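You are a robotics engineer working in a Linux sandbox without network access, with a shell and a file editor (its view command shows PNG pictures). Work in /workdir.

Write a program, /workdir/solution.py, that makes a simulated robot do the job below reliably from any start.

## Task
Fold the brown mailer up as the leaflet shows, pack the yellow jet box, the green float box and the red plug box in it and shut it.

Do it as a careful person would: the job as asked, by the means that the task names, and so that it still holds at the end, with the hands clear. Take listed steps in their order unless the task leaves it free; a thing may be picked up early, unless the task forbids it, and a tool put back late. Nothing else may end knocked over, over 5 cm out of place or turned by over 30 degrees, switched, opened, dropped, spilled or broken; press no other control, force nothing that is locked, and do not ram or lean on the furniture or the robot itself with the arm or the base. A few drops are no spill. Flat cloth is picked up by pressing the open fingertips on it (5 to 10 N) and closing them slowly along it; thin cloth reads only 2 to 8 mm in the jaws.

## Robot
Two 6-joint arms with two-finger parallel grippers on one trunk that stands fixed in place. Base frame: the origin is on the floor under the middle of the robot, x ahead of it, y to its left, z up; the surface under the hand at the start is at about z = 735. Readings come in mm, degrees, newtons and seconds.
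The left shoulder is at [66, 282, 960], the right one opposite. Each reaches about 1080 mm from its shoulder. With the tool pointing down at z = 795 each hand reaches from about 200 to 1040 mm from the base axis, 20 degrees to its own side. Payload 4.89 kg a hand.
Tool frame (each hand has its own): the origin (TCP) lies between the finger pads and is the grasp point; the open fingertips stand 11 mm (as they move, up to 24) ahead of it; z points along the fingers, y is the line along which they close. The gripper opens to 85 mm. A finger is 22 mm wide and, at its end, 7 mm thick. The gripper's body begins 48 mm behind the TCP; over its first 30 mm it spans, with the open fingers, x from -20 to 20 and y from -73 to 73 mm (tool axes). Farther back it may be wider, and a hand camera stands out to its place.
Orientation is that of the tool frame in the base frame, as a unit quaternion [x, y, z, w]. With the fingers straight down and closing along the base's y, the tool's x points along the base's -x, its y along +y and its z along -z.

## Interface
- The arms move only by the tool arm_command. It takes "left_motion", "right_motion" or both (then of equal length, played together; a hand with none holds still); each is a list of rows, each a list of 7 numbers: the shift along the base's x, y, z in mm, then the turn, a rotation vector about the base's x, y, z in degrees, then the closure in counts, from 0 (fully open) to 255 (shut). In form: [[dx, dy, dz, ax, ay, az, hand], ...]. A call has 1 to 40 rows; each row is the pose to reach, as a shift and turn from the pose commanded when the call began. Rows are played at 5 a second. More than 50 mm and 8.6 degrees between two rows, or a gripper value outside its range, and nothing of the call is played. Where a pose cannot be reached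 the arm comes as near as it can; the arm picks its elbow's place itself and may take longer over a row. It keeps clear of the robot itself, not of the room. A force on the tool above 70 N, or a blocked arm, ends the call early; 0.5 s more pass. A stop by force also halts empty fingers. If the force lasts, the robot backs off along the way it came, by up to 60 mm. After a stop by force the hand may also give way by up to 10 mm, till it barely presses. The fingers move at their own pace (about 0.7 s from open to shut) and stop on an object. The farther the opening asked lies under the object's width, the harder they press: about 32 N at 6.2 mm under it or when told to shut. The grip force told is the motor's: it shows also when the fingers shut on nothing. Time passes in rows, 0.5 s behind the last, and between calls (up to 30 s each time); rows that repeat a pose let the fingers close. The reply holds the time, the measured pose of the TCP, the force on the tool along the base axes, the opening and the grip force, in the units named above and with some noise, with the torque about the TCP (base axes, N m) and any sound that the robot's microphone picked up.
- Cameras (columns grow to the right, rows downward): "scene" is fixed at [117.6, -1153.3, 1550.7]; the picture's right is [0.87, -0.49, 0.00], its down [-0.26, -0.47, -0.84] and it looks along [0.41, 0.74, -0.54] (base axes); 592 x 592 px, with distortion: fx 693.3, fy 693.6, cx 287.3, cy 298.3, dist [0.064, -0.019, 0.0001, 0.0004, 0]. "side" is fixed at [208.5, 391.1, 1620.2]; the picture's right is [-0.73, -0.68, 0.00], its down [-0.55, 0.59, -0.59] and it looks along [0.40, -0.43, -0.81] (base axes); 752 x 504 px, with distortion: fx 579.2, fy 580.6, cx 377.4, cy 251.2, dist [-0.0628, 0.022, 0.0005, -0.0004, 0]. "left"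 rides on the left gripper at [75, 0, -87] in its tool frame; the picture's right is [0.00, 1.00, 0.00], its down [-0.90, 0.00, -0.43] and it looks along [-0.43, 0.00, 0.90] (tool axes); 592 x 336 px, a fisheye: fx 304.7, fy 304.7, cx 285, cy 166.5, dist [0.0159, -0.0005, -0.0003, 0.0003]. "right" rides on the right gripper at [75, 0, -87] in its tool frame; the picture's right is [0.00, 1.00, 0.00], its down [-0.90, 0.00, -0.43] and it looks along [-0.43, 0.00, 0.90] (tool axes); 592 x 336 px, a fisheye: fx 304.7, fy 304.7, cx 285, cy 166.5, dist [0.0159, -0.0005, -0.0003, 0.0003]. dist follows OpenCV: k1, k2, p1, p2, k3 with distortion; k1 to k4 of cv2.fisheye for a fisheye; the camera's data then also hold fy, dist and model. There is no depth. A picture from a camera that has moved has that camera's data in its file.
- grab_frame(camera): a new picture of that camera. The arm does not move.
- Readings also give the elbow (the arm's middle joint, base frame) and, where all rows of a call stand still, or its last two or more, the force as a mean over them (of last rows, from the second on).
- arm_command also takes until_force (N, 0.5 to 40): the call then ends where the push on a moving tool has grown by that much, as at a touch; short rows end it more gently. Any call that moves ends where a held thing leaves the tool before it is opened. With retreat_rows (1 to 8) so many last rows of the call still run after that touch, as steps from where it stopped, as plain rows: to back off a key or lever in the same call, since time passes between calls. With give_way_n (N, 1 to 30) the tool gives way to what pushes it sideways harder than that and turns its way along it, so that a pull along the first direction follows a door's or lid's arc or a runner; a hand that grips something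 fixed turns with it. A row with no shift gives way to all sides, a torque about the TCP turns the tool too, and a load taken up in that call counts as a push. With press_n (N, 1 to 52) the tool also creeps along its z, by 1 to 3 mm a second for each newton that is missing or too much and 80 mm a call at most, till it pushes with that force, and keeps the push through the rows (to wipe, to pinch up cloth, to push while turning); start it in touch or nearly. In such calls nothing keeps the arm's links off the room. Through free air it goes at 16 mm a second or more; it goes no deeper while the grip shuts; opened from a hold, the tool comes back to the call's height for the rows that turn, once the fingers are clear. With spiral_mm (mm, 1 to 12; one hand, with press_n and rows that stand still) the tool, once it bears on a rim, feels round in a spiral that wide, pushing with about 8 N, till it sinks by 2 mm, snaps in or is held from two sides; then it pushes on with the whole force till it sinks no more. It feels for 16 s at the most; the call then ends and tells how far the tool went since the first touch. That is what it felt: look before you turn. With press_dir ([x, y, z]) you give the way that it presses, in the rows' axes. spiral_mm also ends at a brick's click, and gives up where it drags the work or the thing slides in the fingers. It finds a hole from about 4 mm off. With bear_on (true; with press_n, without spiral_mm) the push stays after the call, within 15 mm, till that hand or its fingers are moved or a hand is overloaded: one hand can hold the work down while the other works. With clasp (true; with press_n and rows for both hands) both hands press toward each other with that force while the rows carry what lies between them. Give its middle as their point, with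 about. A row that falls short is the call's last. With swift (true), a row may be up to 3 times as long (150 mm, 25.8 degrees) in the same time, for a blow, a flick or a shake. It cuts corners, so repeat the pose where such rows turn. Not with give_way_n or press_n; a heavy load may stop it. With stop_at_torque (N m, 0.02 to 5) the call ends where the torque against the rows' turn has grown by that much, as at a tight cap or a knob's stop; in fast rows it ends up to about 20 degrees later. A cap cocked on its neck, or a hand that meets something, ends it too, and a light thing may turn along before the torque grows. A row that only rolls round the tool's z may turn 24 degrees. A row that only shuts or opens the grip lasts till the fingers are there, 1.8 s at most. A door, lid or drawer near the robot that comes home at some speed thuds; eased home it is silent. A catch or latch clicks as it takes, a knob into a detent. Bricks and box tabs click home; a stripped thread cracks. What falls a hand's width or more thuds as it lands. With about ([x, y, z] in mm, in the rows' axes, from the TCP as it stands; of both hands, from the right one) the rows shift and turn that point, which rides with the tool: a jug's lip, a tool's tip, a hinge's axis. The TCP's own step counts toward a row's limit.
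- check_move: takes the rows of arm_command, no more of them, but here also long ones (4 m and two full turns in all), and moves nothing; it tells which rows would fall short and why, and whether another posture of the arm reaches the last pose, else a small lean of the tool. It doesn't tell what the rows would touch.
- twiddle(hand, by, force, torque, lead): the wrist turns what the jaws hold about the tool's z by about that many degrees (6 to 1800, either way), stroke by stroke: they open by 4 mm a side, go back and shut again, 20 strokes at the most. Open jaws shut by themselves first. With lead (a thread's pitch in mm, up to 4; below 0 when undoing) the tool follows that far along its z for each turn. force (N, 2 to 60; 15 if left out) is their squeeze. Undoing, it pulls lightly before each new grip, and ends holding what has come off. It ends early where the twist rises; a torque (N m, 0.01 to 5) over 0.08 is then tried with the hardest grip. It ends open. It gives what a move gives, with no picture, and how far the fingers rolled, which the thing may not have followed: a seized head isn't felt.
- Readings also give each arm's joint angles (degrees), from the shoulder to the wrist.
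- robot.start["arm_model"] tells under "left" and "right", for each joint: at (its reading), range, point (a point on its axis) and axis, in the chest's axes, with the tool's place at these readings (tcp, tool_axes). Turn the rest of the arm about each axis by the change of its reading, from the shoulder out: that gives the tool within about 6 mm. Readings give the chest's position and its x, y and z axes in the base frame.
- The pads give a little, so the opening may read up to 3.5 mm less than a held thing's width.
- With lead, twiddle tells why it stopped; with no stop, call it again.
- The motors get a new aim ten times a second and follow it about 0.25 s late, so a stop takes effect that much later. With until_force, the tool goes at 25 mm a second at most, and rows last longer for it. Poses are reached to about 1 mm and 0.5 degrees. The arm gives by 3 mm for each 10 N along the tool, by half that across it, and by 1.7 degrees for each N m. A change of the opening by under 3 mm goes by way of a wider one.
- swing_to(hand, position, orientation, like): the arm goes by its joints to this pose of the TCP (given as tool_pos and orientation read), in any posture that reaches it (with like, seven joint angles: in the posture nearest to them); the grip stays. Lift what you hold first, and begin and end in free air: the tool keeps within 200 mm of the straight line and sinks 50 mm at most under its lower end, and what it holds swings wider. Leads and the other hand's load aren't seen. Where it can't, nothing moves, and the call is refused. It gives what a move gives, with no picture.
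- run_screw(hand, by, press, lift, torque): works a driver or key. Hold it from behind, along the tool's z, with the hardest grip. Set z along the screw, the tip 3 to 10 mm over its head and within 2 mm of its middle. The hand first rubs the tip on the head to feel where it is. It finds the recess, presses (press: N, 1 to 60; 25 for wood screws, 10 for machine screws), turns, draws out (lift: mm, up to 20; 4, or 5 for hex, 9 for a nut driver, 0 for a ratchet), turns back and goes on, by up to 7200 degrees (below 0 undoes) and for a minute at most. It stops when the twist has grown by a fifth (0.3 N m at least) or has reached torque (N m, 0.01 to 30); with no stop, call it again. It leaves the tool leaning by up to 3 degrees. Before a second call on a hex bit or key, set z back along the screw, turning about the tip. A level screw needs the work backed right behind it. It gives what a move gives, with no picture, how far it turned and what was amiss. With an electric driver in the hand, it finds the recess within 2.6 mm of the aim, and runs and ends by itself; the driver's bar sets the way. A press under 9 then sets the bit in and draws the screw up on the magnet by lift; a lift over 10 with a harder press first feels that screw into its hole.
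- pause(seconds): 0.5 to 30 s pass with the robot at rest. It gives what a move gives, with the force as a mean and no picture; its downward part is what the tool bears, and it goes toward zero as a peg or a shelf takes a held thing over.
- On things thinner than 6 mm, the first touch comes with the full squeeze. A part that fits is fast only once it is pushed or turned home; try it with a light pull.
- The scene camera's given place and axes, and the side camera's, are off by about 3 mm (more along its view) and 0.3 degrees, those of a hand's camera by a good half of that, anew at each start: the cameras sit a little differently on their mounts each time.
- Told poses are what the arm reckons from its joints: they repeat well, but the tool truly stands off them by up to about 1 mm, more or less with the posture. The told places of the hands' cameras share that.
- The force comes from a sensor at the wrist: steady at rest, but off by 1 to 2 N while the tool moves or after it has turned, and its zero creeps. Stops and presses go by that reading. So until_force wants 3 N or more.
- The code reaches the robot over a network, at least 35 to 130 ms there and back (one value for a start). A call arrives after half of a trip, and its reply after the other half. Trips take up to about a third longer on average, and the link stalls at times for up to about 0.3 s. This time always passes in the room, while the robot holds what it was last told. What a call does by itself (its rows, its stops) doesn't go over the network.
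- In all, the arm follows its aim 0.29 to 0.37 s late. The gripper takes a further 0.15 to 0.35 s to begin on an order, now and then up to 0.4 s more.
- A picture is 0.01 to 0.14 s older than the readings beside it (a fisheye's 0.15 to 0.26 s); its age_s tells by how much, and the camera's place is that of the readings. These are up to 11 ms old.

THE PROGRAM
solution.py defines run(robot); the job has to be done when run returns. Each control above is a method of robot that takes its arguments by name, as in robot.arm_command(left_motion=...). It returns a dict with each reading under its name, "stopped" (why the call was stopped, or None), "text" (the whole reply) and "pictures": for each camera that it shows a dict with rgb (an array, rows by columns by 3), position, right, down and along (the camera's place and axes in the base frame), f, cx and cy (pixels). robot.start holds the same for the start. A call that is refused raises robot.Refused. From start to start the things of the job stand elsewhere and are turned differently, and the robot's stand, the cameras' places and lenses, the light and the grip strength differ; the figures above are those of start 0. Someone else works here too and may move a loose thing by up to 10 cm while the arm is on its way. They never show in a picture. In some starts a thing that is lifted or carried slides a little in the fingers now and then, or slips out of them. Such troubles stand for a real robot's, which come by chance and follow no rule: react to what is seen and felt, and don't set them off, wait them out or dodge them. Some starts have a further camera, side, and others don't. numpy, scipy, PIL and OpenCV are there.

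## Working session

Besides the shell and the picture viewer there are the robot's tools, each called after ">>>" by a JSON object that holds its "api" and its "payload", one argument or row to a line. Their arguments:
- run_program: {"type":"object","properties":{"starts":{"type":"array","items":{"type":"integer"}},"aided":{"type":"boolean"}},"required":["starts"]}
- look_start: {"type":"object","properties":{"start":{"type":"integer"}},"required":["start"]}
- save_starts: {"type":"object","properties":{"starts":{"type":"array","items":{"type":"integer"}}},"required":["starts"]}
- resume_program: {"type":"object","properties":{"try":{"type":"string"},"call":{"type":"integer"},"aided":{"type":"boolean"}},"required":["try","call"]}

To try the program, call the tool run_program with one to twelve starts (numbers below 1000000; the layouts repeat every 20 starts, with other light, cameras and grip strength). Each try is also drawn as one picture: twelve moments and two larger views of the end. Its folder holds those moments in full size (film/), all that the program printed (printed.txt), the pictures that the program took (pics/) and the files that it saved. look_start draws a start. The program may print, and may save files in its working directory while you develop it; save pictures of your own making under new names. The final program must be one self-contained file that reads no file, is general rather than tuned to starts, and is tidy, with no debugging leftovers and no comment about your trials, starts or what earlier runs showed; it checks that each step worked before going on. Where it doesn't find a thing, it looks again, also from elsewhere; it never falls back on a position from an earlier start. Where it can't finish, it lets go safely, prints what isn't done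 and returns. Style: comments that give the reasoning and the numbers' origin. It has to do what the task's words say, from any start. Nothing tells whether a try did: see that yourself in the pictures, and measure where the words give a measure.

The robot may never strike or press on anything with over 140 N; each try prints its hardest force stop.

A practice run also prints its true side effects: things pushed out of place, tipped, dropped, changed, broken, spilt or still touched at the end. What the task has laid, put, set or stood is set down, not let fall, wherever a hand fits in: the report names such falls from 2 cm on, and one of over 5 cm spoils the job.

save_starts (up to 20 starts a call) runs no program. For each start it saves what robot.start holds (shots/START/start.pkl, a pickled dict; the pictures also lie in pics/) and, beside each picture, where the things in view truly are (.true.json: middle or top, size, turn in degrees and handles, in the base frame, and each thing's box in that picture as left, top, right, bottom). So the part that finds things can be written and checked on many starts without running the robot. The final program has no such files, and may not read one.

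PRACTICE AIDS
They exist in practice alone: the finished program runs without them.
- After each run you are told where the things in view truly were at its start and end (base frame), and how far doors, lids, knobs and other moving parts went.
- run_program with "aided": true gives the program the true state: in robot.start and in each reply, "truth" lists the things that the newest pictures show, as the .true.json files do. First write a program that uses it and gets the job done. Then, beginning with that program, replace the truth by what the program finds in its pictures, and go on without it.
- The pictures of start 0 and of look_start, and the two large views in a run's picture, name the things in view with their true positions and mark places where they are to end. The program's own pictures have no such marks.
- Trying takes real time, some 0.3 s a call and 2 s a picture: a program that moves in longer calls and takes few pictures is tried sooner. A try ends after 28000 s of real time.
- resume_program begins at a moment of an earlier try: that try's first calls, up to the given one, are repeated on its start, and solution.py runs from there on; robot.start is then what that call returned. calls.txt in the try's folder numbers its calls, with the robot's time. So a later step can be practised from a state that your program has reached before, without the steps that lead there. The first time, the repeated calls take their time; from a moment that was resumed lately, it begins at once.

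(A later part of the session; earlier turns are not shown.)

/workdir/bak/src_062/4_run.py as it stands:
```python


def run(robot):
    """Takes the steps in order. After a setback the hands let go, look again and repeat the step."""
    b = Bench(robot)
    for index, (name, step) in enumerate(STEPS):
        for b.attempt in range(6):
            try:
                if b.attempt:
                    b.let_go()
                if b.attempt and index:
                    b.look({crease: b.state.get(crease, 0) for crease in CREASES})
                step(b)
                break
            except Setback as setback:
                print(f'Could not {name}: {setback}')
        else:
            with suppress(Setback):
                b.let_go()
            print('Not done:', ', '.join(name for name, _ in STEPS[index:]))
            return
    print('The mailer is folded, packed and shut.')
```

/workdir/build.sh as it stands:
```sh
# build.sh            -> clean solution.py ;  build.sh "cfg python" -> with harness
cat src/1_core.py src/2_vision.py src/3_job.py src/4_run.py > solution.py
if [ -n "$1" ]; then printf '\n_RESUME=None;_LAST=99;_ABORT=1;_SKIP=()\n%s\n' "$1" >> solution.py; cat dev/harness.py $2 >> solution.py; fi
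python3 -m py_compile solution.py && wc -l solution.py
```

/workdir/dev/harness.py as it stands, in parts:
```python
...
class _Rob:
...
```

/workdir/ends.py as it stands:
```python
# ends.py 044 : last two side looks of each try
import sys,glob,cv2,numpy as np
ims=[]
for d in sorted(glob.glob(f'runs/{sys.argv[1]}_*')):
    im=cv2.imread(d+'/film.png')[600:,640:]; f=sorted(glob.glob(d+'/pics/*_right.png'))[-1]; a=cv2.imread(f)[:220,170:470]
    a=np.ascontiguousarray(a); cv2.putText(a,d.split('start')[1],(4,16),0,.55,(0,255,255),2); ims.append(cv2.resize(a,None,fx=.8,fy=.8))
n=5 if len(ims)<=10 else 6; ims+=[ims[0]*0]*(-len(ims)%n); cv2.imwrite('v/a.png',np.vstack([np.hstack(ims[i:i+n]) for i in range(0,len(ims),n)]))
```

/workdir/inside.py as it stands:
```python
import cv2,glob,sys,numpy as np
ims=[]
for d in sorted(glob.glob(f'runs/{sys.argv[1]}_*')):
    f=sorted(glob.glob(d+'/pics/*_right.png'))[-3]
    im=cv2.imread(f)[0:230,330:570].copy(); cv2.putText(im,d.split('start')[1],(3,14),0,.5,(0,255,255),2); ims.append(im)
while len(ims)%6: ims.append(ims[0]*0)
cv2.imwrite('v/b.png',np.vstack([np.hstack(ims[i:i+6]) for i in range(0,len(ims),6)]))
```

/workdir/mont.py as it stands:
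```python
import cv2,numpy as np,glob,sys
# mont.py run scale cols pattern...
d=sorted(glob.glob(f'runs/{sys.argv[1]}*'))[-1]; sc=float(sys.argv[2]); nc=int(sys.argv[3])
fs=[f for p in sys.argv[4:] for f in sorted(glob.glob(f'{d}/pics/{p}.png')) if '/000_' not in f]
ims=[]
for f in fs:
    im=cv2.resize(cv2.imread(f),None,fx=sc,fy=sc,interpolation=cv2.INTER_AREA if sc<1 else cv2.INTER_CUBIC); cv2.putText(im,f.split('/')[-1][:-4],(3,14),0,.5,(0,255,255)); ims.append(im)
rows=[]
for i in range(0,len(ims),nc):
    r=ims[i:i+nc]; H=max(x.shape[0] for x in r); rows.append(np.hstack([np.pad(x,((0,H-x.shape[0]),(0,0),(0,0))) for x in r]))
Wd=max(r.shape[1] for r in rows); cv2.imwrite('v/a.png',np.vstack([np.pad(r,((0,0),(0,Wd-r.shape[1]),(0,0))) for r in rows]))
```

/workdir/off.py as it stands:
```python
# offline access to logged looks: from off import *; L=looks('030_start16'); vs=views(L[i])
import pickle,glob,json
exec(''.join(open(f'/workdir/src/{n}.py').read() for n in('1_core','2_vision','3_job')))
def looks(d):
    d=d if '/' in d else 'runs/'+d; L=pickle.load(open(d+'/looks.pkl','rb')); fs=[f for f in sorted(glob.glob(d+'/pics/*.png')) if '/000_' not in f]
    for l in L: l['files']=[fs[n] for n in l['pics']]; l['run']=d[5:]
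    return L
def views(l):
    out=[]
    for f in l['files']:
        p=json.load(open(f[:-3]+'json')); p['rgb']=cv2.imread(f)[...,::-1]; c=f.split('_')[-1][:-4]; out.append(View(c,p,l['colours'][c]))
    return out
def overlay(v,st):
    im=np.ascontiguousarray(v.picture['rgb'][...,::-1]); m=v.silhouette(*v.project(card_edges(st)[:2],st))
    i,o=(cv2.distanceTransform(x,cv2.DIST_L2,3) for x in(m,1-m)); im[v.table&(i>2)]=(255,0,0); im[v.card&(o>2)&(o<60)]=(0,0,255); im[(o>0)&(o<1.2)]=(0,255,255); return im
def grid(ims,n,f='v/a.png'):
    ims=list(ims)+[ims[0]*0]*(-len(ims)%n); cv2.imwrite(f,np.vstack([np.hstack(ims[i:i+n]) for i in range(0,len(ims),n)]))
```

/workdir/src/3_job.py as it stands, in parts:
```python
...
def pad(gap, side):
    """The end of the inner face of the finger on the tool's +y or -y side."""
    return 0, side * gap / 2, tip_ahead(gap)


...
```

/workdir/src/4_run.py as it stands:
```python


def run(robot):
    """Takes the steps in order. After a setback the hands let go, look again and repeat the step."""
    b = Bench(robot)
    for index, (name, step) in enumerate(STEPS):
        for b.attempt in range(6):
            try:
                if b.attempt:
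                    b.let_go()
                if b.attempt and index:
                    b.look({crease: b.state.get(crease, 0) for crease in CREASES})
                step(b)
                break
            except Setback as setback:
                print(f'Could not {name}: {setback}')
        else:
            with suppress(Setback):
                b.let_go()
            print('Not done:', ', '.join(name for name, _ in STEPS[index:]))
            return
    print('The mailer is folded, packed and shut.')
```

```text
truly, at the end (base frame, mm): brown mailer middle [567.0, -3.0, 736.0], turned -88.0 degrees; brown mailer inside top [571.0, -3.0, 738.0], turned -88.0 degrees; red plug box middle [571.0, -33.0, 749.0], turned 3.0 degrees; brown mailer left wall top middle [563.0, 82.0, 801.0], turned to 93.4 degrees (shut 90.0, open 0.0); brown mailer right wall top middle [570.0, -88.0, 801.0], turned to 92.2 degrees (shut 90.0, open 0.0); brown mailer left outer wall middle [563.0, 86.0, 769.0], turned to 89.6 degrees (shut 90.0, open 0.0); brown mailer right outer wall middle [570.0, -91.0, 769.0], turned to 89.6 degrees (shut 90.0, open 0.0); brown mailer left lid wing middle [565.0, 74.0, 775.0], turned to 90.5 degrees (shut 90.0, open 0.0); brown mailer right lid wing middle [571.0, -79.0, 775.0], turned to 90.7 degrees (shut 90.0, open 0.0); brown mailer left front ear middle [532.0, 81.0, 768.0], turned to 89.5 degrees (shut 90.0, open 0.0); brown mailer left inner wall middle [563.0, 79.0, 769.0], turned to 86.0 degrees (shut 90.0, open 0.0); brown mailer right front ear middle [540.0, -89.0, 768.0], turned to 89.5 degrees (shut 90.0, open 0.0); brown mailer right inner wall middle [570.0, -84.0, 769.0], turned to 87.2 degrees (shut 90.0, open 0.0);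 brown mailer left back ear middle [592.0, 84.0, 767.0], turned to 89.5 degrees (shut 90.0, open 0.0); brown mailer right back ear middle [600.0, -87.0, 767.0], turned to 89.5 degrees (shut 90.0, open 0.0); brown mailer lid middle [567.0, -3.0, 799.0], turned to 91.3 degrees (shut 90.0, open 0.0)
truly, parts that move: brown mailer left inner wall turns from 90 (shut) to 0 (open) degrees: 0 at the start, 0 to 109.9 on the way, 86 at the end; brown mailer left wall top turns from 90 (shut) to 0 (open) degrees: 0 at the start, 0 to 95.1 on the way, 93.4 at the end; brown mailer left outer wall turns from 90 (shut) to 0 (open) degrees: -0 at the start, -0 to 90.4 on the way, 89.6 at the end; brown mailer right inner wall turns from 90 (shut) to 0 (open) degrees: 0 at the start, 0 to 129.8 on the way, 87.2 at the end; brown mailer right wall top turns from 90 (shut) to 0 (open) degrees: 0 at the start, -0.9 to 92.9 on the way, 92.2 at the end; brown mailer left back ear turns from 90 (shut) to 0 (open) degrees: 0 at the start, -69.8 to 155.7 on the way, 89.5 at the end; brown mailer right front ear turns from 90 (shut) to 0 (open) degrees: -0 at the start, -72.3 to 160.8 on the way, 89.5 at the end; brown mailer right outer wall turns from 90 (shut) to 0 (open) degrees: -0 at the start, -0 to 90.4 on the way, 89.6 at the end
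The mailer is folded, packed and shut.

start 5009: the program ran to its end; ended at 734 s after 355 calls; force stops 0; side effects: none; picture: runs/062_start5009/film.png
truly, at the start (base frame, mm): brown mailer middle [748.0, 52.0, 736.0], turned 130.0 degrees; yellow jet box middle [554.0, 302.0, 743.0], turned 82.0 degrees; brown mailer inside top [745.0, 50.0, 738.0], turned 130.0 degrees; green float box middle [672.0, 425.0, 747.0], turned -128.0 degrees; red plug box middle [562.0, -338.0, 746.0], turned 147.0 degrees; brown mailer tuck flap middle [553.0, -109.0, 736.0], turned to -0.0 degrees (shut 90.0, open 0.0); brown mailer left lid wing middle [680.0, -135.0, 736.0], turned to 0.0 degrees (shut 90.0, open 0.0); brown mailer lid middle [616.0, -57.0, 736.0], turned to -0.0 degrees (shut 90.0, open 0.0); brown mailer left back ear middle [752.0, -86.0, 736.0], turned to 0.0 degrees (shut 90.0, open 0.0); brown mailer right lid wing middle [551.0, 21.0, 736.0], turned to 0.0 degrees (shut 90.0, open 0.0); brown mailer back wall middle [681.0, -3.0, 736.0], turned to -0.0 degrees (shut 90.0, open 0.0); brown mailer right inner wall middle [625.0, 200.0, 736.0], turned to 0.0 degrees (shut 90.0, open 0.0); mailer leaflet middle [872.0, -393.0, 868.0], turned -92.0 degrees; brown mailer right wall top middle [648.0, 173.0, 736.0], turned to 0.0 degrees (shut 90.0, open 0.0); brown mailer right back ear middle [613.0, 82.0, 736.0], turned to 0.0 degrees (shut 90.0, open 0.0); brown mailer left outer wall middle [825.0, -41.0, 736.0], turned to -0.0 degrees (shut 90.0, open 0.0)
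truly, at the end (base frame, mm): brown mailer middle [568.0, 46.0, 736.0], turned -92.0 degrees; yellow jet box middle [571.0, 71.0, 746.0], turned -1.0 degrees; brown mailer inside top [572.0, 46.0, 738.0], turned -92.0 degrees; green float box middle [571.0, 81.0, 767.0], turned 179.0 degrees; red plug box middle [571.0, 15.0, 749.0], turned 179.0 degrees; brown mailer left wall top middle [570.0, 131.0, 801.0], turned to 93.1 degrees (shut 90.0, open 0.0); brown mailer right wall top middle [566.0, -39.0, 801.0], turned to 91.5 degrees (shut 90.0, open 0.0); brown mailer left outer wall middle [570.0, 134.0, 769.0], turned to 89.6 degrees (shut 90.0, open 0.0); brown mailer right outer wall middle [565.0, -43.0, 769.0], turned to 89.6 degrees (shut 90.0, open 0.0); brown mailer left lid wing middle [573.0, 122.0, 775.0], turned to 90.4 degrees (shut 90.0, open 0.0); brown mailer right lid wing middle [569.0, -31.0, 775.0], turned to 90.1 degrees (shut 90.0, open 0.0); brown mailer left front ear middle [540.0, 132.0, 768.0], turned to 89.5 degrees (shut 90.0, open 0.0); brown mailer left inner wall middle [570.0, 127.0, 769.0], turned to 86.3 degrees (shut 90.0, open 0.0); brown mailer right inner wall middle [566.0, -36.0, 769.0], turned to 87.9 degrees (shut 90.0, open 0.0); brown mailer right front ear middle [535.0, -39.0, 768.0], turned to 89.5 degrees (shut 90.0, open 0.0); brown mailer left back ear middle [600.0, 130.0, 768.0], turned to 89.5 degrees (shut 90.0, open 0.0)
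truly, parts that move: brown mailer tuck flap turns from 90 (shut) to 0 (open) degrees: -0 at the start, -11.2 to 120.6 on the way, 86.9 at the end; brown mailer left lid wing turns from 90 (shut) to 0 (open) degrees: 0 at the start, 0 to 159.7 on the way, 90.4 at the end; brown mailer lid turns from 90 (shut) to 0 (open) degrees: -0 at the start, -44.3 to 92.7 on the way, 92.6 at the end; brown mailer left back ear turns from 90 (shut) to 0 (open) degrees: 0 at the start, -71.1 to 153.8 on the way, 89.5 at the end; brown mailer right lid wing turns from 90 (shut) to 0 (open) degrees: 0 at the start, 0 to 159.3 on the way, 90.1 at the end; brown mailer back wall turns from 90 (shut) to 0 (open) degrees: -0 at the start, -0 to 161 on the way, 89.9 at the end; brown mailer right inner wall turns from 90 (shut) to 0 (open) degrees: 0 at the start, 0 to 134.2 on the way, 87.9 at the end; brown mailer right wall top turns from 90 (shut) to 0 (open) degrees: 0 at the start, -0.9 to 91.9 on the way, 91.5 at the end
The mailer is folded, packed and shut.

start 5014: the program ran to its end; ended at 523 s after 248 calls; force stops 0; side effects: none; picture: runs/062_start5014/film.png
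truly, at the start (base frame, mm): brown mailer middle [510.0, 83.0, 736.0], turned -90.0 degrees; yellow jet box middle [510.0, 402.0, 743.0], turned -81.0 degrees; brown mailer inside top [514.0, 83.0, 738.0], turned -90.0 degrees; green float box middle [678.0, 319.0, 747.0], turned -146.0 degrees; red plug box middle [494.0, -287.0, 746.0], turned -45.0 degrees; mailer leaflet middle [747.0, -348.0, 868.0], turned -91.0 degrees; brown mailer left inner wall middle [509.0, 275.0, 736.0], turned to 0.0 degrees (shut 90.0, open 0.0); brown mailer left wall top middle [509.0, 240.0, 736.0], turned to 0.0 degrees (shut 90.0, open 0.0); brown mailer left outer wall middle [510.0, 204.0, 736.0], turned to -0.0 degrees (shut 90.0, open 0.0); brown mailer left back ear middle [595.0, 192.0, 736.0], turned to 0.0 degrees (shut 90.0, open 0.0); brown mailer right inner wall middle [510.0, -109.0, 736.0], turned to 0.0 degrees (shut 90.0, open 0.0); brown mailer right back ear middle [595.0, -25.0, 736.0], turned to 0.0 degrees (shut 90.0, open 0.0); brown mailer right lid wing middle [682.0, -17.0, 736.0], turned to 0.0 degrees (shut 90.0, open 0.0); brown mailer right wall top middle [510.0, -74.0, 736.0], turned to 0.0 degrees (shut 90.0, open 0.0); brown mailer left lid wing middle [681.0, 184.0, 736.0], turned to 0.0 degrees (shut 90.0, open 0.0); brown mailer right outer wall middle [510.0, -38.0, 736.0], turned to -0.0 degrees (shut 90.0, open 0.0)
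truly, at the end (base frame, mm): brown mailer middle [508.0, 84.0, 736.0], turned -90.0 degrees; yellow jet box middle [510.0, 104.0, 746.0], turned 0.0 degrees; brown mailer inside top [512.0, 84.0, 738.0], turned -90.0 degrees; green float box middle [510.0, 113.0, 767.0], turned -179.0 degrees; red plug box middle [512.0, 54.0, 749.0], turned 0.0 degrees; brown mailer right wall top middle [509.0, -1.0, 801.0], turned to 92.4 degrees (shut 90.0, open 0.0); brown mailer left wall top middle [508.0, 169.0, 801.0], turned to 92.2 degrees (shut 90.0, open 0.0); brown mailer right outer wall middle [509.0, -5.0, 769.0], turned to 89.6 degrees (shut 90.0, open 0.0); brown mailer left outer wall middle [508.0, 172.0, 769.0], turned to 89.6 degrees (shut 90.0, open 0.0); brown mailer left lid wing middle [511.0, 161.0, 775.0], turned to 90.1 degrees (shut 90.0, open 0.0); brown mailer right lid wing middle [511.0, 8.0, 775.0], turned to 91.7 degrees (shut 90.0, open 0.0); brown mailer right front ear middle [478.0, -1.0, 768.0], turned to 89.5 degrees (shut 90.0, open 0.0); brown mailer right inner wall middle [509.0, 2.0, 769.0], turned to 86.9 degrees (shut 90.0, open 0.0); brown mailer left front ear middle [477.0, 169.0, 768.0], turned to 89.5 degrees (shut 90.0, open 0.0); brown mailer left inner wall middle [508.0, 165.0, 769.0], turned to 87.1 degrees (shut 90.0, open 0.0); brown mailer right back ear middle [539.0, -1.0, 768.0], turned to 89.5 degrees (shut 90.0, open 0.0)
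truly, parts that move: brown mailer left inner wall turns from 90 (shut) to 0 (open) degrees: 0 at the start, 0 to 135 on the way, 87.1 at the end; brown mailer left wall top turns from 90 (shut) to 0 (open) degrees: 0 at the start, -0.9 to 93.5 on the way, 92.2 at the end; brown mailer left outer wall turns from 90 (shut) to 0 (open) degrees: -0 at the start, -0 to 90.4 on the way, 89.6 at the end; brown mailer left back ear turns from 90 (shut) to 0 (open) degrees: 0 at the start, -73.8 to 153.4 on the way, 89.5 at the end; brown mailer right inner wall turns from 90 (shut) to 0 (open) degrees: 0 at the start, 0 to 110.4 on the way, 86.9 at the end; brown mailer right back ear turns from 90 (shut) to 0 (open) degrees: 0 at the start, -73.8 to 158 on the way, 89.5 at the end; brown mailer right lid wing turns from 90 (shut) to 0 (open) degrees: 0 at the start, 0 to 161.9 on the way, 91.7 at the end; brown mailer right wall top turns from 90 (shut) to 0 (open) degrees: 0 at the start, -0.8 to 92.6 on the way, 92.4 at the end
The mailer is folded, packed and shut.

start 5016: the program ran to its end; ended at 864 s after 435 calls; force stops 0; side effects: none; picture: runs/062_start5016/film.png
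truly, at the start (base frame, mm): brown mailer middle [649.0, 125.0, 736.0], turned -82.0 degrees; yellow jet box middle [675.0, 502.0, 743.0], turned 157.0 degrees; brown mailer inside top [653.0, 125.0, 738.0], turned -82.0 degrees; green float box middle [550.0, 420.0, 747.0], turned -153.0 degrees; red plug box middle [565.0, -117.0, 746.0], turned -165.0 degrees; brown mailer right wall top middle [670.0, -31.0, 736.0], turned to 0.0 degrees (shut 90.0, open 0.0); brown mailer right inner wall middle [675.0, -65.0, 736.0], turned to 0.0 degrees (shut 90.0, open 0.0); brown mailer right outer wall middle [665.0, 5.0, 736.0], turned to -0.0 degrees (shut 90.0, open 0.0); brown mailer right front ear middle [579.0, 6.0, 736.0], turned to -0.0 degrees (shut 90.0, open 0.0); brown mailer right back ear middle [748.0, 29.0, 736.0], turned to 0.0 degrees (shut 90.0, open 0.0); brown mailer front wall middle [564.0, 113.0, 736.0], turned to 0.0 degrees (shut 90.0, open 0.0); brown mailer back wall middle [735.0, 137.0, 736.0], turned to -0.0 degrees (shut 90.0, open 0.0); brown mailer right lid wing middle [833.0, 48.0, 736.0], turned to 0.0 degrees (shut 90.0, open 0.0); brown mailer left inner wall middle [623.0, 315.0, 736.0], turned to 0.0 degrees (shut 90.0, open 0.0); mailer leaflet middle [845.0, -286.0, 868.0], turned -88.0 degrees; brown mailer lid middle [819.0, 148.0, 736.0], turned to -0.0 degrees (shut 90.0, open 0.0)
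truly, at the end (base frame, mm): brown mailer middle [564.0, 153.0, 736.0], turned -83.0 degrees; yellow jet box middle [566.0, 173.0, 746.0], turned -172.0 degrees; brown mailer inside top [568.0, 154.0, 738.0], turned -83.0 degrees; green float box middle [565.0, 182.0, 767.0], turned -172.0 degrees; red plug box middle [571.0, 123.0, 749.0], turned -172.0 degrees; brown mailer left wall top middle [553.0, 238.0, 801.0], turned to 93.4 degrees (shut 90.0, open 0.0); brown mailer right wall top middle [575.0, 69.0, 801.0], turned to 92.4 degrees (shut 90.0, open 0.0); brown mailer left outer wall middle [553.0, 241.0, 769.0], turned to 89.6 degrees (shut 90.0, open 0.0); brown mailer left lid wing middle [557.0, 230.0, 776.0], turned to 90.3 degrees (shut 90.0, open 0.0); brown mailer right outer wall middle [576.0, 65.0, 769.0], turned to 89.6 degrees (shut 90.0, open 0.0); brown mailer right lid wing middle [577.0, 77.0, 776.0], turned to 90.8 degrees (shut 90.0, open 0.0); brown mailer left front ear middle [524.0, 234.0, 768.0], turned to 89.5 degrees (shut 90.0, open 0.0); brown mailer left inner wall middle [554.0, 234.0, 769.0], turned to 85.9 degrees (shut 90.0, open 0.0); brown mailer right front ear middle [545.0, 65.0, 768.0], turned to 89.5 degrees (shut 90.0, open 0.0); brown mailer right inner wall middle [575.0, 72.0, 769.0], turned to 87.0 degrees (shut 90.0, open 0.0); brown mailer left back ear middle [583.0, 241.0, 768.0], turned to 89.5 degrees (shut 90.0, open 0.0)
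truly, parts that move: brown mailer right wall top turns from 90 (shut) to 0 (open) degrees: 0 at the start, -0.8 to 93.2 on the way, 92.4 at the end; brown mailer right inner wall turns from 90 (shut) to 0 (open) degrees: 0 at the start, 0 to 109.6 on the way, 87 at the end; brown mailer right outer wall turns from 90 (shut) to 0 (open) degrees: -0 at the start, -0 to 90.4 on the way, 89.6 at the end; brown mailer right front ear turns from 90 (shut) to 0 (open) degrees: -0 at the start, -69.7 to 161.8 on the way, 89.5 at the end; brown mailer right back ear turns from 90 (shut) to 0 (open) degrees: 0 at the start, -70 to 151.9 on the way, 89.5 at the end; brown mailer front wall turns from 90 (shut) to 0 (open) degrees: 0 at the start, 0 to 160.8 on the way, 90 at the end; brown mailer back wall turns from 90 (shut) to 0 (open) degrees: -0 at the start, -0 to 160.7 on the way, 89.7 at the end; brown mailer right lid wing turns from 90 (shut) to 0 (open) degrees: 0 at the start, 0 to 160.7 on the way, 90.8 at the end
Could not lock the left side wall: its tabs did not click
Could not lock the left side wall: its tabs did not click
Could not lock the left side wall: its tabs did not click
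The mailer is folded, packed and shut.

start 5017: the program ran to its end; ended at 632 s after 303 calls; force stops 0; side effects: none; picture: runs/062_start5017/film.png
truly, at the start (base frame, mm): brown mailer middle [527.0, -133.0, 736.0], turned -97.0 degrees; yellow jet box middle [543.0, 240.0, 743.0], turned -85.0 degrees; brown mailer inside top [531.0, -134.0, 738.0], turned -97.0 degrees; green float box middle [723.0, 81.0, 747.0], turned 163.0 degrees; red plug box middle [619.0, -371.0, 746.0], turned -126.0 degrees; brown mailer left inner wall middle [551.0, 57.0, 736.0], turned to 0.0 degrees (shut 90.0, open 0.0); brown mailer left wall top middle [546.0, 22.0, 736.0], turned to 0.0 degrees (shut 90.0, open 0.0); brown mailer left outer wall middle [542.0, -13.0, 736.0], turned to -0.0 degrees (shut 90.0, open 0.0); brown mailer right inner wall middle [503.0, -324.0, 736.0], turned to 0.0 degrees (shut 90.0, open 0.0); brown mailer right wall top middle [508.0, -289.0, 736.0], turned to 0.0 degrees (shut 90.0, open 0.0); brown mailer left front ear middle [456.0, -15.0, 736.0], turned to -0.0 degrees (shut 90.0, open 0.0); brown mailer right outer wall middle [512.0, -253.0, 736.0], turned to -0.0 degrees (shut 90.0, open 0.0); brown mailer left back ear middle [625.0, -36.0, 736.0], turned to 0.0 degrees (shut 90.0, open 0.0); brown mailer right front ear middle [429.0, -231.0, 736.0], turned to -0.0 degrees (shut 90.0, open 0.0); brown mailer right back ear middle [598.0, -252.0, 736.0], turned to 0.0 degrees (shut 90.0, open 0.0); brown mailer left lid wing middle [710.0, -54.0, 736.0], turned to 0.0 degrees (shut 90.0, open 0.0)
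truly, at the end (base frame, mm): brown mailer middle [522.0, -50.0, 736.0], turned -91.0 degrees; yellow jet box middle [526.0, -25.0, 746.0], turned 1.0 degrees; brown mailer inside top [526.0, -50.0, 738.0], turned -91.0 degrees; green float box middle [526.0, -17.0, 767.0], turned -180.0 degrees; red plug box middle [524.0, -81.0, 749.0], turned 179.0 degrees; brown mailer left wall top middle [524.0, 35.0, 801.0], turned to 92.9 degrees (shut 90.0, open 0.0); brown mailer right wall top middle [520.0, -135.0, 801.0], turned to 92.8 degrees (shut 90.0, open 0.0); brown mailer left outer wall middle [524.0, 38.0, 769.0], turned to 89.6 degrees (shut 90.0, open 0.0); brown mailer left lid wing middle [527.0, 26.0, 775.0], turned to 90.7 degrees (shut 90.0, open 0.0); brown mailer left front ear middle [494.0, 35.0, 768.0], turned to 89.5 degrees (shut 90.0, open 0.0); brown mailer left inner wall middle [524.0, 31.0, 769.0], turned to 86.5 degrees (shut 90.0, open 0.0); brown mailer right outer wall middle [520.0, -139.0, 769.0], turned to 89.6 degrees (shut 90.0, open 0.0); brown mailer right lid wing middle [524.0, -127.0, 775.0], turned to 90.6 degrees (shut 90.0, open 0.0); brown mailer left back ear middle [554.0, 34.0, 768.0], turned to 89.5 degrees (shut 90.0, open 0.0); brown mailer right front ear middle [490.0, -135.0, 768.0], turned to 89.5 degrees (shut 90.0, open 0.0); brown mailer right inner wall middle [521.0, -132.0, 769.0], turned to 86.6 degrees (shut 90.0, open 0.0)
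truly, parts that move: brown mailer left inner wall turns from 90 (shut) to 0 (open) degrees: 0 at the start, 0 to 134.1 on the way, 86.5 at the end; brown mailer left wall top turns from 90 (shut) to 0 (open) degrees: 0 at the start, 0 to 93.1 on the way, 92.9 at the end; brown mailer left outer wall turns from 90 (shut) to 0 (open) degrees: -0 at the start, -0 to 90.4 on the way, 89.6 at the end; brown mailer right inner wall turns from 90 (shut) to 0 (open) degrees: 0 at the start, 0 to 109.9 on the way, 86.6 at the end; brown mailer right wall top turns from 90 (shut) to 0 (open) degrees: 0 at the start, -0.9 to 93 on the way, 92.8 at the end; brown mailer left front ear turns from 90 (shut) to 0 (open) degrees: -0 at the start, -74.7 to 159.6 on the way, 89.5 at the end; brown mailer right outer wall turns from 90 (shut) to 0 (open) degrees: -0 at the start, -0 to 90.4 on the way, 89.6 at the end; brown mailer left back ear turns from 90 (shut) to 0 (open) degrees: 0 at the start, -72.7 to 155.7 on the way, 89.5 at the end
The mailer is folded, packed and shut.

start 5018: the program ran to its end; ended at 630 s after 300 calls; force stops 0; side effects: none; picture: runs/062_start5018/film.png
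truly, at the start (base frame, mm): brown mailer middle [550.0, -152.0, 736.0], turned -76.0 degrees; yellow jet box middle [514.0, 236.0, 743.0], turned -92.0 degrees; brown mailer inside top [554.0, -151.0, 738.0], turned -76.0 degrees; green float box middle [727.0, 135.0, 747.0], turned -3.0 degrees; red plug box middle [524.0, -465.0, 746.0], turned 140.0 degrees; mailer leaflet middle [795.0, -492.0, 868.0], turned -89.0 degrees; brown mailer right inner wall middle [598.0, -338.0, 736.0], turned to 0.0 degrees (shut 90.0, open 0.0); brown mailer right wall top middle [589.0, -304.0, 736.0], turned to 0.0 degrees (shut 90.0, open 0.0); brown mailer right back ear middle [660.0, -236.0, 736.0], turned to 0.0 degrees (shut 90.0, open 0.0); brown mailer right outer wall middle [580.0, -270.0, 736.0], turned to -0.0 degrees (shut 90.0, open 0.0); brown mailer left inner wall middle [502.0, 34.0, 736.0], turned to 0.0 degrees (shut 90.0, open 0.0); brown mailer left wall top middle [511.0, 0.0, 736.0], turned to 0.0 degrees (shut 90.0, open 0.0); brown mailer right lid wing middle [741.0, -207.0, 736.0], turned to 0.0 degrees (shut 90.0, open 0.0); brown mailer right front ear middle [495.0, -279.0, 736.0], turned to -0.0 degrees (shut 90.0, open 0.0); brown mailer left outer wall middle [520.0, -35.0, 736.0], turned to -0.0 degrees (shut 90.0, open 0.0); brown mailer left back ear middle [605.0, -26.0, 736.0], turned to 0.0 degrees (shut 90.0, open 0.0)
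truly, at the end (base frame, mm): brown mailer middle [482.0, -61.0, 736.0], turned -89.0 degrees; brown mailer inside top [486.0, -61.0, 738.0], turned -89.0 degrees; green float box middle [485.0, -33.0, 767.0], turned 2.0 degrees; red plug box middle [485.0, -93.0, 749.0], turned -179.0 degrees; brown mailer left wall top middle [480.0, 24.0, 801.0], turned to 92.1 degrees (shut 90.0, open 0.0); brown mailer right wall top middle [484.0, -146.0, 801.0], turned to 92.2 degrees (shut 90.0, open 0.0); brown mailer left outer wall middle [480.0, 28.0, 769.0], turned to 89.6 degrees (shut 90.0, open 0.0); brown mailer left lid wing middle [484.0, 16.0, 775.0], turned to 91.0 degrees (shut 90.0, open 0.0); brown mailer right outer wall middle [484.0, -149.0, 769.0], turned to 89.6 degrees (shut 90.0, open 0.0); brown mailer left inner wall middle [480.0, 21.0, 769.0], turned to 87.2 degrees (shut 90.0, open 0.0); brown mailer right lid wing middle [488.0, -138.0, 775.0], turned to 90.2 degrees (shut 90.0, open 0.0); brown mailer left front ear middle [450.0, 24.0, 768.0], turned to 89.5 degrees (shut 90.0, open 0.0); brown mailer right inner wall middle [484.0, -142.0, 769.0], turned to 87.1 degrees (shut 90.0, open 0.0); brown mailer right front ear middle [454.0, -146.0, 768.0], turned to 89.5 degrees (shut 90.0, open 0.0); brown mailer left back ear middle [511.0, 25.0, 768.0], turned to 89.5 degrees (shut 90.0, open 0.0); brown mailer right back ear middle [515.0, -145.0, 768.0], turned to 89.5 degrees (shut 90.0, open 0.0)
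truly, parts that move: brown mailer right inner wall turns from 90 (shut) to 0 (open) degrees: 0 at the start, 0 to 107.1 on the way, 87.1 at the end; brown mailer right wall top turns from 90 (shut) to 0 (open) degrees: 0 at the start, -1 to 94 on the way, 92.2 at the end; brown mailer right back ear turns from 90 (shut) to 0 (open) degrees: 0 at the start, -70.1 to 156 on the way, 89.5 at the end; brown mailer right outer wall turns from 90 (shut) to 0 (open) degrees: -0 at the start, -0 to 90.4 on the way, 89.6 at the end; brown mailer left inner wall turns from 90 (shut) to 0 (open) degrees: 0 at the start, 0 to 134.4 on the way, 87.2 at the end; brown mailer left wall top turns from 90 (shut) to 0 (open) degrees: 0 at the start, 0 to 93.7 on the way, 92.1 at the end; brown mailer right lid wing turns from 90 (shut) to 0 (open) degrees: 0 at the start, 0 to 159.3 on the way, 90.2 at the end; brown mailer right front ear turns from 90 (shut) to 0 (open) degrees: -0 at the start, -74.8 to 157 on the way, 89.5 at the end
The mailer is folded, packed and shut.

start 5019: the program ran to its end; ended at 693 s after 345 calls; force stops 0; side effects: none; picture: runs/062_start5019/film.png
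truly, at the start (base frame, mm): brown mailer middle [644.0, -53.0, 736.0], turned -87.0 degrees; yellow jet box middle [722.0, 230.0, 743.0], turned 161.0 degrees; brown mailer inside top [648.0, -53.0, 738.0], turned -87.0 degrees; green float box middle [859.0, 140.0, 747.0], turned 47.0 degrees; red plug box middle [689.0, -352.0, 746.0], turned 159.0 degrees; brown mailer left inner wall middle [634.0, 139.0, 736.0], turned to 0.0 degrees (shut 90.0, open 0.0); brown mailer right inner wall middle [654.0, -245.0, 736.0], turned to 0.0 degrees (shut 90.0, open 0.0); brown mailer left wall top middle [636.0, 103.0, 736.0], turned to 0.0 degrees (shut 90.0, open 0.0); brown mailer right wall top middle [652.0, -210.0, 736.0], turned to 0.0 degrees (shut 90.0, open 0.0); brown mailer right front ear middle [564.0, -166.0, 736.0], turned to -0.0 degrees (shut 90.0, open 0.0); brown mailer left outer wall middle [637.0, 68.0, 736.0], turned to -0.0 degrees (shut 90.0, open 0.0); brown mailer right outer wall middle [650.0, -174.0, 736.0], turned to -0.0 degrees (shut 90.0, open 0.0); brown mailer left back ear middle [723.0, 60.0, 736.0], turned to 0.0 degrees (shut 90.0, open 0.0); brown mailer left lid wing middle [810.0, 56.0, 736.0], turned to 0.0 degrees (shut 90.0, open 0.0); brown mailer left front ear middle [553.0, 51.0, 736.0], turned to -0.0 degrees (shut 90.0, open 0.0); brown mailer right back ear middle [734.0, -158.0, 736.0], turned to 0.0 degrees (shut 90.0, open 0.0)
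truly, at the end (base frame, mm): brown mailer middle [599.0, 79.0, 736.0], turned -83.0 degrees; yellow jet box middle [600.0, 104.0, 746.0], turned -172.0 degrees; brown mailer inside top [603.0, 79.0, 738.0], turned -83.0 degrees; green float box middle [598.0, 113.0, 767.0], turned 8.0 degrees; red plug box middle [604.0, 49.0, 749.0], turned -173.0 degrees; brown mailer right wall top middle [609.0, -6.0, 802.0], turned to 89.1 degrees (shut 90.0, open 0.0); brown mailer left wall top middle [589.0, 164.0, 801.0], turned to 92.7 degrees (shut 90.0, open 0.0); brown mailer right outer wall middle [609.0, -9.0, 769.0], turned to 89.6 degrees (shut 90.0, open 0.0); brown mailer left outer wall middle [588.0, 167.0, 769.0], turned to 89.6 degrees (shut 90.0, open 0.0); brown mailer right lid wing middle [614.0, 3.0, 775.0], turned to 90.1 degrees (shut 90.0, open 0.0); brown mailer left lid wing middle [596.0, 156.0, 775.0], turned to 90.5 degrees (shut 90.0, open 0.0); brown mailer right inner wall middle [609.0, -2.0, 770.0], turned to 90.3 degrees (shut 90.0, open 0.0); brown mailer right front ear middle [579.0, -9.0, 768.0], turned to 89.5 degrees (shut 90.0, open 0.0); brown mailer left front ear middle [559.0, 160.0, 768.0], turned to 89.5 degrees (shut 90.0, open 0.0); brown mailer left inner wall middle [589.0, 160.0, 769.0], turned to 86.7 degrees (shut 90.0, open 0.0); brown mailer right back ear middle [640.0, -2.0, 769.0], turned to 89.4 degrees (shut 90.0, open 0.0)
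truly, parts that move: brown mailer left inner wall turns from 90 (shut) to 0 (open) degrees: 0 at the start, 0 to 109.2 on the way, 86.7 at the end; brown mailer right inner wall turns from 90 (shut) to 0 (open) degrees: 0 at the start, 0 to 107.5 on the way, 90.3 at the end; brown mailer left wall top turns from 90 (shut) to 0 (open) degrees: 0 at the start, -0.9 to 93.2 on the way, 92.7 at the end; brown mailer right wall top turns from 90 (shut) to 0 (open) degrees: 0 at the start, -0.8 to 90.3 on the way, 89.1 at the end; brown mailer right front ear turns from 90 (shut) to 0 (open) degrees: -0 at the start, -70.5 to 161.6 on the way, 89.5 at the end; brown mailer left outer wall turns from 90 (shut) to 0 (open) degrees: -0 at the start, -0 to 90.4 on the way, 89.6 at the end; brown mailer right outer wall turns from 90 (shut) to 0 (open) degrees: -0 at the start, -0 to 90.4 on the way, 89.6 at the end; brown mailer left back ear turns from 90 (shut) to 0 (open) degrees: 0 at the start, -69.4 to 155.6 on the way, 89.5 at the end
Could not lock the left side wall: its tabs did not click
The mailer is folded, packed and shut.
```

```bash
cd /workdir; python3 ends.py 062; cp v/a.png v/c.png; python3 inside.py 062; ls runs/062_start5016/pics | grep left.png | tr '\n' ' '; echo; ls runs/062_start5019/pics | grep left.png | tr '\n' ' '
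```

```text
000_left.png 003_left.png 007_left.png 012_left.png 017_left.png 046_left.png 054_left.png 062_left.png 065_left.png 069_left.png 072_left.png 091_left.png 099_left.png 111_left.png 122_left.png 140_left.png 157_left.png 189_left.png 231_left.png 241_left.png 283_left.png 293_left.png 334_left.png 344_left.png 380_left.png 384_left.png 388_left.png 398_left.png 402_left.png 406_left.png 416_left.png 433_left.png 445_left.png 457_left.png 468_left.png 482_left.png 485_left.png 
000_left.png 003_left.png 007_left.png 011_left.png 016_left.png 030_left.png 035_left.png 047_left.png 054_left.png 062_left.png 070_left.png 073_left.png 077_left.png 080_left.png 098_left.png 106_left.png 118_left.png 129_left.png 147_left.png 164_left.png 198_left.png 240_left.png 250_left.png 285_left.png 289_left.png 293_left.png 303_left.png 307_left.png 311_left.png 321_left.png 339_left.png 350_left.png 362_left.png 374_left.png 388_left.png 391_left.png 
```

View /workdir/v/c.png

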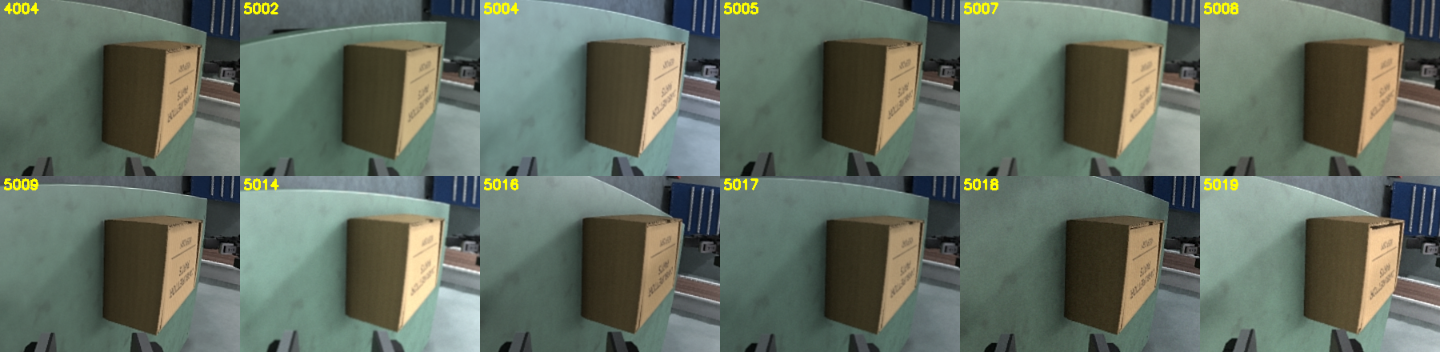

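View /workdir/v/b.png

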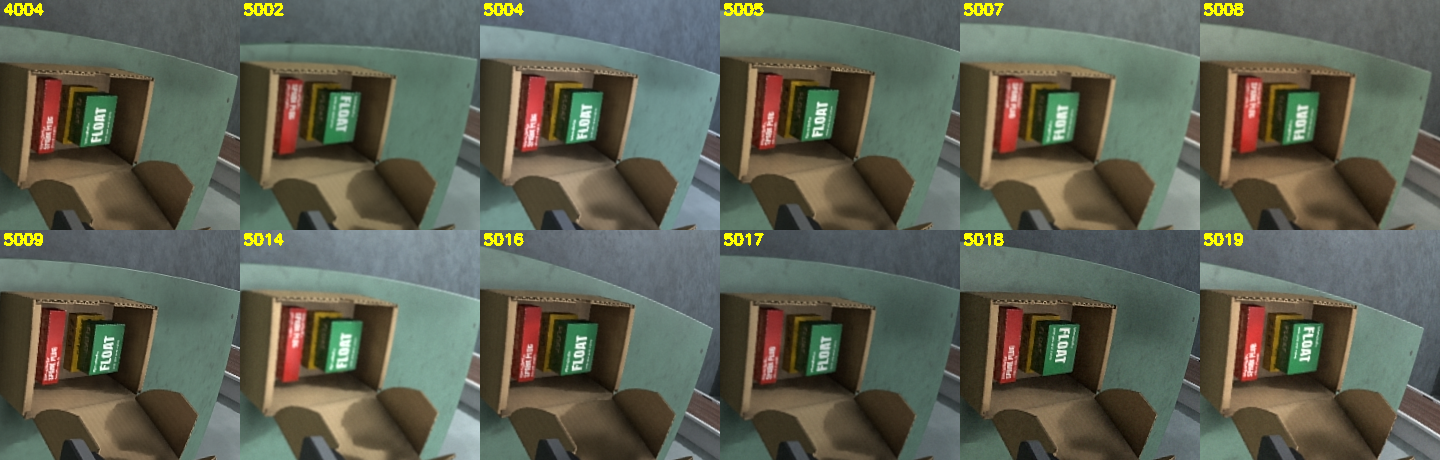

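```bash
cd /workdir && python3 mont.py 062_start5019 0.8 3 '198_l*' '240_l*'; cp v/a.png v/c.png; python3 mont.py 062_start5016 0.8 3 '189_l*' '231_l*' '334_l*'; python3 - <<'E'
import cv2,numpy as np
a,c=cv2.imread('v/a.png'),cv2.imread('v/c.png'); cv2.imwrite('v/a.png',np.vstack([a,np.pad(c,((0,0),(0,a.shape[1]-c.shape[1]),(0,0)))]))
E
grep grab runs/062_start5016/calls.txt | sed -n 26,36p | tr '\n' ';'; echo; grep grab runs/062_start5019/calls.txt | sed -n 30,38p | tr '\n' ';'; echo; for d in runs/043_*; do grep -A4 "STEP [78] " $d/log.txt | grep -c . >/dev/null; done; sed -n '/STEP 8/,/STEP 9/p' runs/043_start36/log.txt | head -10 | cut -c1-150
```

```text
89 172.8 s grab_frame;97 199.8 s grab_frame;98 199.9 s grab_frame;112 234.6 s grab_frame;113 234.7 s grab_frame;127 267.8 s grab_frame;128 267.9 s grab_frame;155 324.4 s grab_frame;156 324.5 s grab_frame;193 401.8 s grab_frame;194 401.9 s grab_frame;
104 210.8 s grab_frame;118 243.8 s grab_frame;119 243.9 s grab_frame;133 276.9 s grab_frame;134 277.0 s grab_frame;163 341.1 s grab_frame;164 341.1 s grab_frame;201 418.1 s grab_frame;202 418.1 s grab_frame;
STEP 8 lock the left side wall try 0 call 158 real 795
159 hold_front_w+3 t=324 |r[-54,-47,42] e[-0.2,0.5,-0.3] F[2,7,5] o29.6 
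160 pinch_card+1 t=325 |r[-54,-47,42] e[-0.1,0.5,-0.3] F[2,7,6] o2.8 x=571
161 hold_front_w+6 t=326 |r[-54,-47,42] e[0.1,0.7,3.7] F[0,8,13] o2.8 
162 roll_side_wa+21 t=328 |l[3,235,0] e[0.2,-0.8,0.9] F[0,-1,3] o0.0 
163 roll_side_wa+22 t=330 |l[3,227,0] e[0.0,2.1,0.9] F[1,8,2] o0.0 y=147
164 roll_side_wa+23 t=332 |l[3,198,55] e[-0.0,1.2,1.3] F[0,6,5] o0.0 yaw=2 Li=44 Lt=14
165 roll_side_wa+24 t=334 |l[3,235,26] e[-0.1,-0.5,0.1] F[0,0,-1] o0.0 x=572 yaw=3 Li=19 Lt=3
166 roll_side_wa+25 t=337 |l[3,160,69] e[0.1,0.1,0.3] F[0,1,0] o30.0 y=148 yaw=2 Li=36 Lt=12 Lo=38
167 roll_side_wa+28 t=338 |l[3,109,67] e[0.0,-0.3,0.2] F[0,0,1] o62.4 y=147 Lo=72 Lbe=86
```

View /workdir/v/a.png

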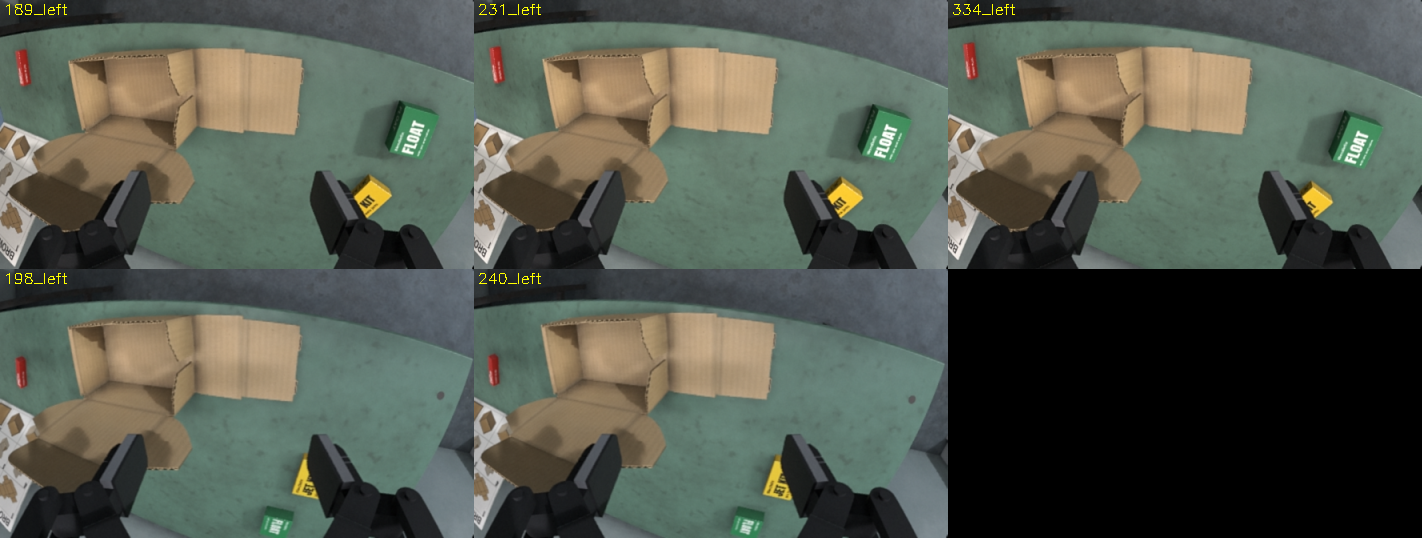

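```bash
cd /workdir && python3 mkresume.py 062_start5016 8 190 && python3 mkresume.py 062_start5019 8 199; cat > dev/short.py <<'E'
_ac=_Rob.arm_command
def _ac2(s,**k):
    _N['k']=_N.get('k',0)+1
    if _N['k']>_CALLS: raise SystemExit(0)
    return _ac(s,**k)
_ac2.__code__=_ac2.__code__.replace(co_name='arm_command'); _Rob.arm_command=_ac2
E
sh build.sh "_ABORT=1;_LAST=8;_CALLS=8;_RESUME=('062_start5016',8)" dev/short.py; grep -h "roll_side_wa+2[23]" runs/043_*/log.txt | sed 's/^[0-9]* roll_side_wa//; s/t=[0-9]* //; s/ o0.0//; s/ \(x\|y\|yaw\)=[-0-9]*//g; s/\[3,[^]]*\]//' | paste - - | cut -c1-140 | sort -k2,2
```

```text
{'x': 569.5, 'y': 153.5, 'yaw': 5.3, ('left', 0): -1.3, ('left', 1): -1.2, ('left', 2): 2.1, ('left', 3): -0.1, ('left', 4): 0.1, ('left', 5): -0.5, ('right', 0): 1.1, ('right', 1): -0.3, ('right', 2): 2.4, ('right', 3): -0.2, ('right', 4): 0.3, ('right', 5): -0.2}
{'x': 602.6, 'y': 80.1, 'yaw': 4.6, ('left', 0): 0.2, ('left', 1): 0.5, ('left', 2): 1.3, ('left', 3): -0.2, ('left', 4): 0.3, ('left', 5): -0.8, ('right', 0): -0.6, ('right', 1): 0.9, ('right', 2): 0.2, ('right', 3): -0.2, ('right', 4): 0.2, ('right', 5): -0.9}
1393 solution.py
+22 |l e[-0.2,2.1,0.8] F[0,10,2]	+23 |l e[0.3,1.0,1.6] F[0,5,4] Lt=15 Li=43
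+22 |l e[-0.2,2.8,1.0] F[1,9,4] 	+23 |l e[-0.3,1.2,1.1] F[0,5,5] Lt=14 Li=44
+22 |l e[0.0,2.1,0.9] F[1,8,2]	+23 |l e[-0.0,1.2,1.3] F[0,6,5] Li=44 Lt=14
+22 |l e[0.3,2.1,0.5] F[1,7,2]	+23 |l e[-0.1,0.9,0.3] F[0,3,1] Li=38 Lt=20
+22 |l e[0.4,2.4,0.4] F[0,9,2]	+23 |l e[-0.2,0.5,0.0] F[1,3,0] Li=44 Lt=16
+22 |l e[0.5,2.7,0.8] F[2,10,3]	+23 |l e[0.1,0.7,1.8] F[1,7,4] Li=46 Lt=13
+22 |l[4,227,0] e[0.9,2.2,0.3] F[2,9,2]	+23 |l[4,197,55] e[0.6,0.9,1.2] F[1,5,4] Li=43 Lt=16
+22 |l[4,228,0] e[0.8,2.3,0.6] F[1,10,3]	+23 |l e[-0.2,0.5,-0.1] F[1,3,1] Li=45 Lt=15
+22 |l[4,228,0] e[0.8,2.3,0.6] F[2,7,2]	+23 |l e[0.3,0.7,0.2] F[1,3,1] Li=40 Lt=18
+22 |l[4,229,0] e[1.0,3.3,0.7] F[1,9,3]	+23 |l[4,197,55] e[0.6,0.2,0.8] F[1,2,1] Li=47 Lt=14
+22 |r e[-0.0,-2.4,0.6] F[0,-7,3]	+23 |r e[0.1,-1.7,1.4] F[1,-4,3] Ri=40 Rt=18
+22 |r e[-0.1,-1.6,0.5] F[1,-5,4]	+23 |r e[-0.2,-1.4,0.7] F[0,-4,5] Ri=33 Rt=23
+22 |r e[-0.1,-2.0,0.2] F[1,-9,0]	+23 |r e[0.1,-1.0,1.5] F[0,-5,3] Rt=18 Ri=40
+22 |r e[0.0,-2.8,1.0] F[-1,-8,6] 	+23 |r e[-0.1,-1.6,1.3] F[-1,-5,6] Ri=45 Rt=13
+22 |r e[0.1,-2.5,0.5] F[1,-7,1] 	+23 |r e[0.3,-1.7,1.2] F[2,-5,3] Ri=38 Rt=19
+22 |r[4,-227,0] e[0.6,-2.2,0.9] F[-1,-5,3] 	+23 |r[4,-198,55] e[0.8,-1.4,1.0] F[0,-6,5] Ri=37 Rt=20
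+22 |r[4,-227,0] e[1.0,-1.8,0.7] F[1,-8,1]	+23 |r[4,-198,55] e[0.7,-1.3,1.7] F[0,-4,2] Ri=35 Rt=22
+22 |r[4,-228,0] e[0.5,-2.4,1.0] F[-1,-7,2]	+23 |r[4,-197,56] e[0.5,-0.6,2.1] F[-2,-4,4] Ri=44 Rt=14
+22 |r[4,-228,0] e[0.5,-2.7,0.5] F[1,-7,1] 	+23 |r[4,-198,55] e[0.6,-1.3,1.6] F[1,-4,3] Ri=40 Rt=18
+22 |r[4,-228,0] e[1.1,-2.8,0.9] F[1,-10,3]	+23 |r[4,-197,56] e[0.6,-1.0,2.2] F[0,-6,4] Ri=43 Rt=16
```

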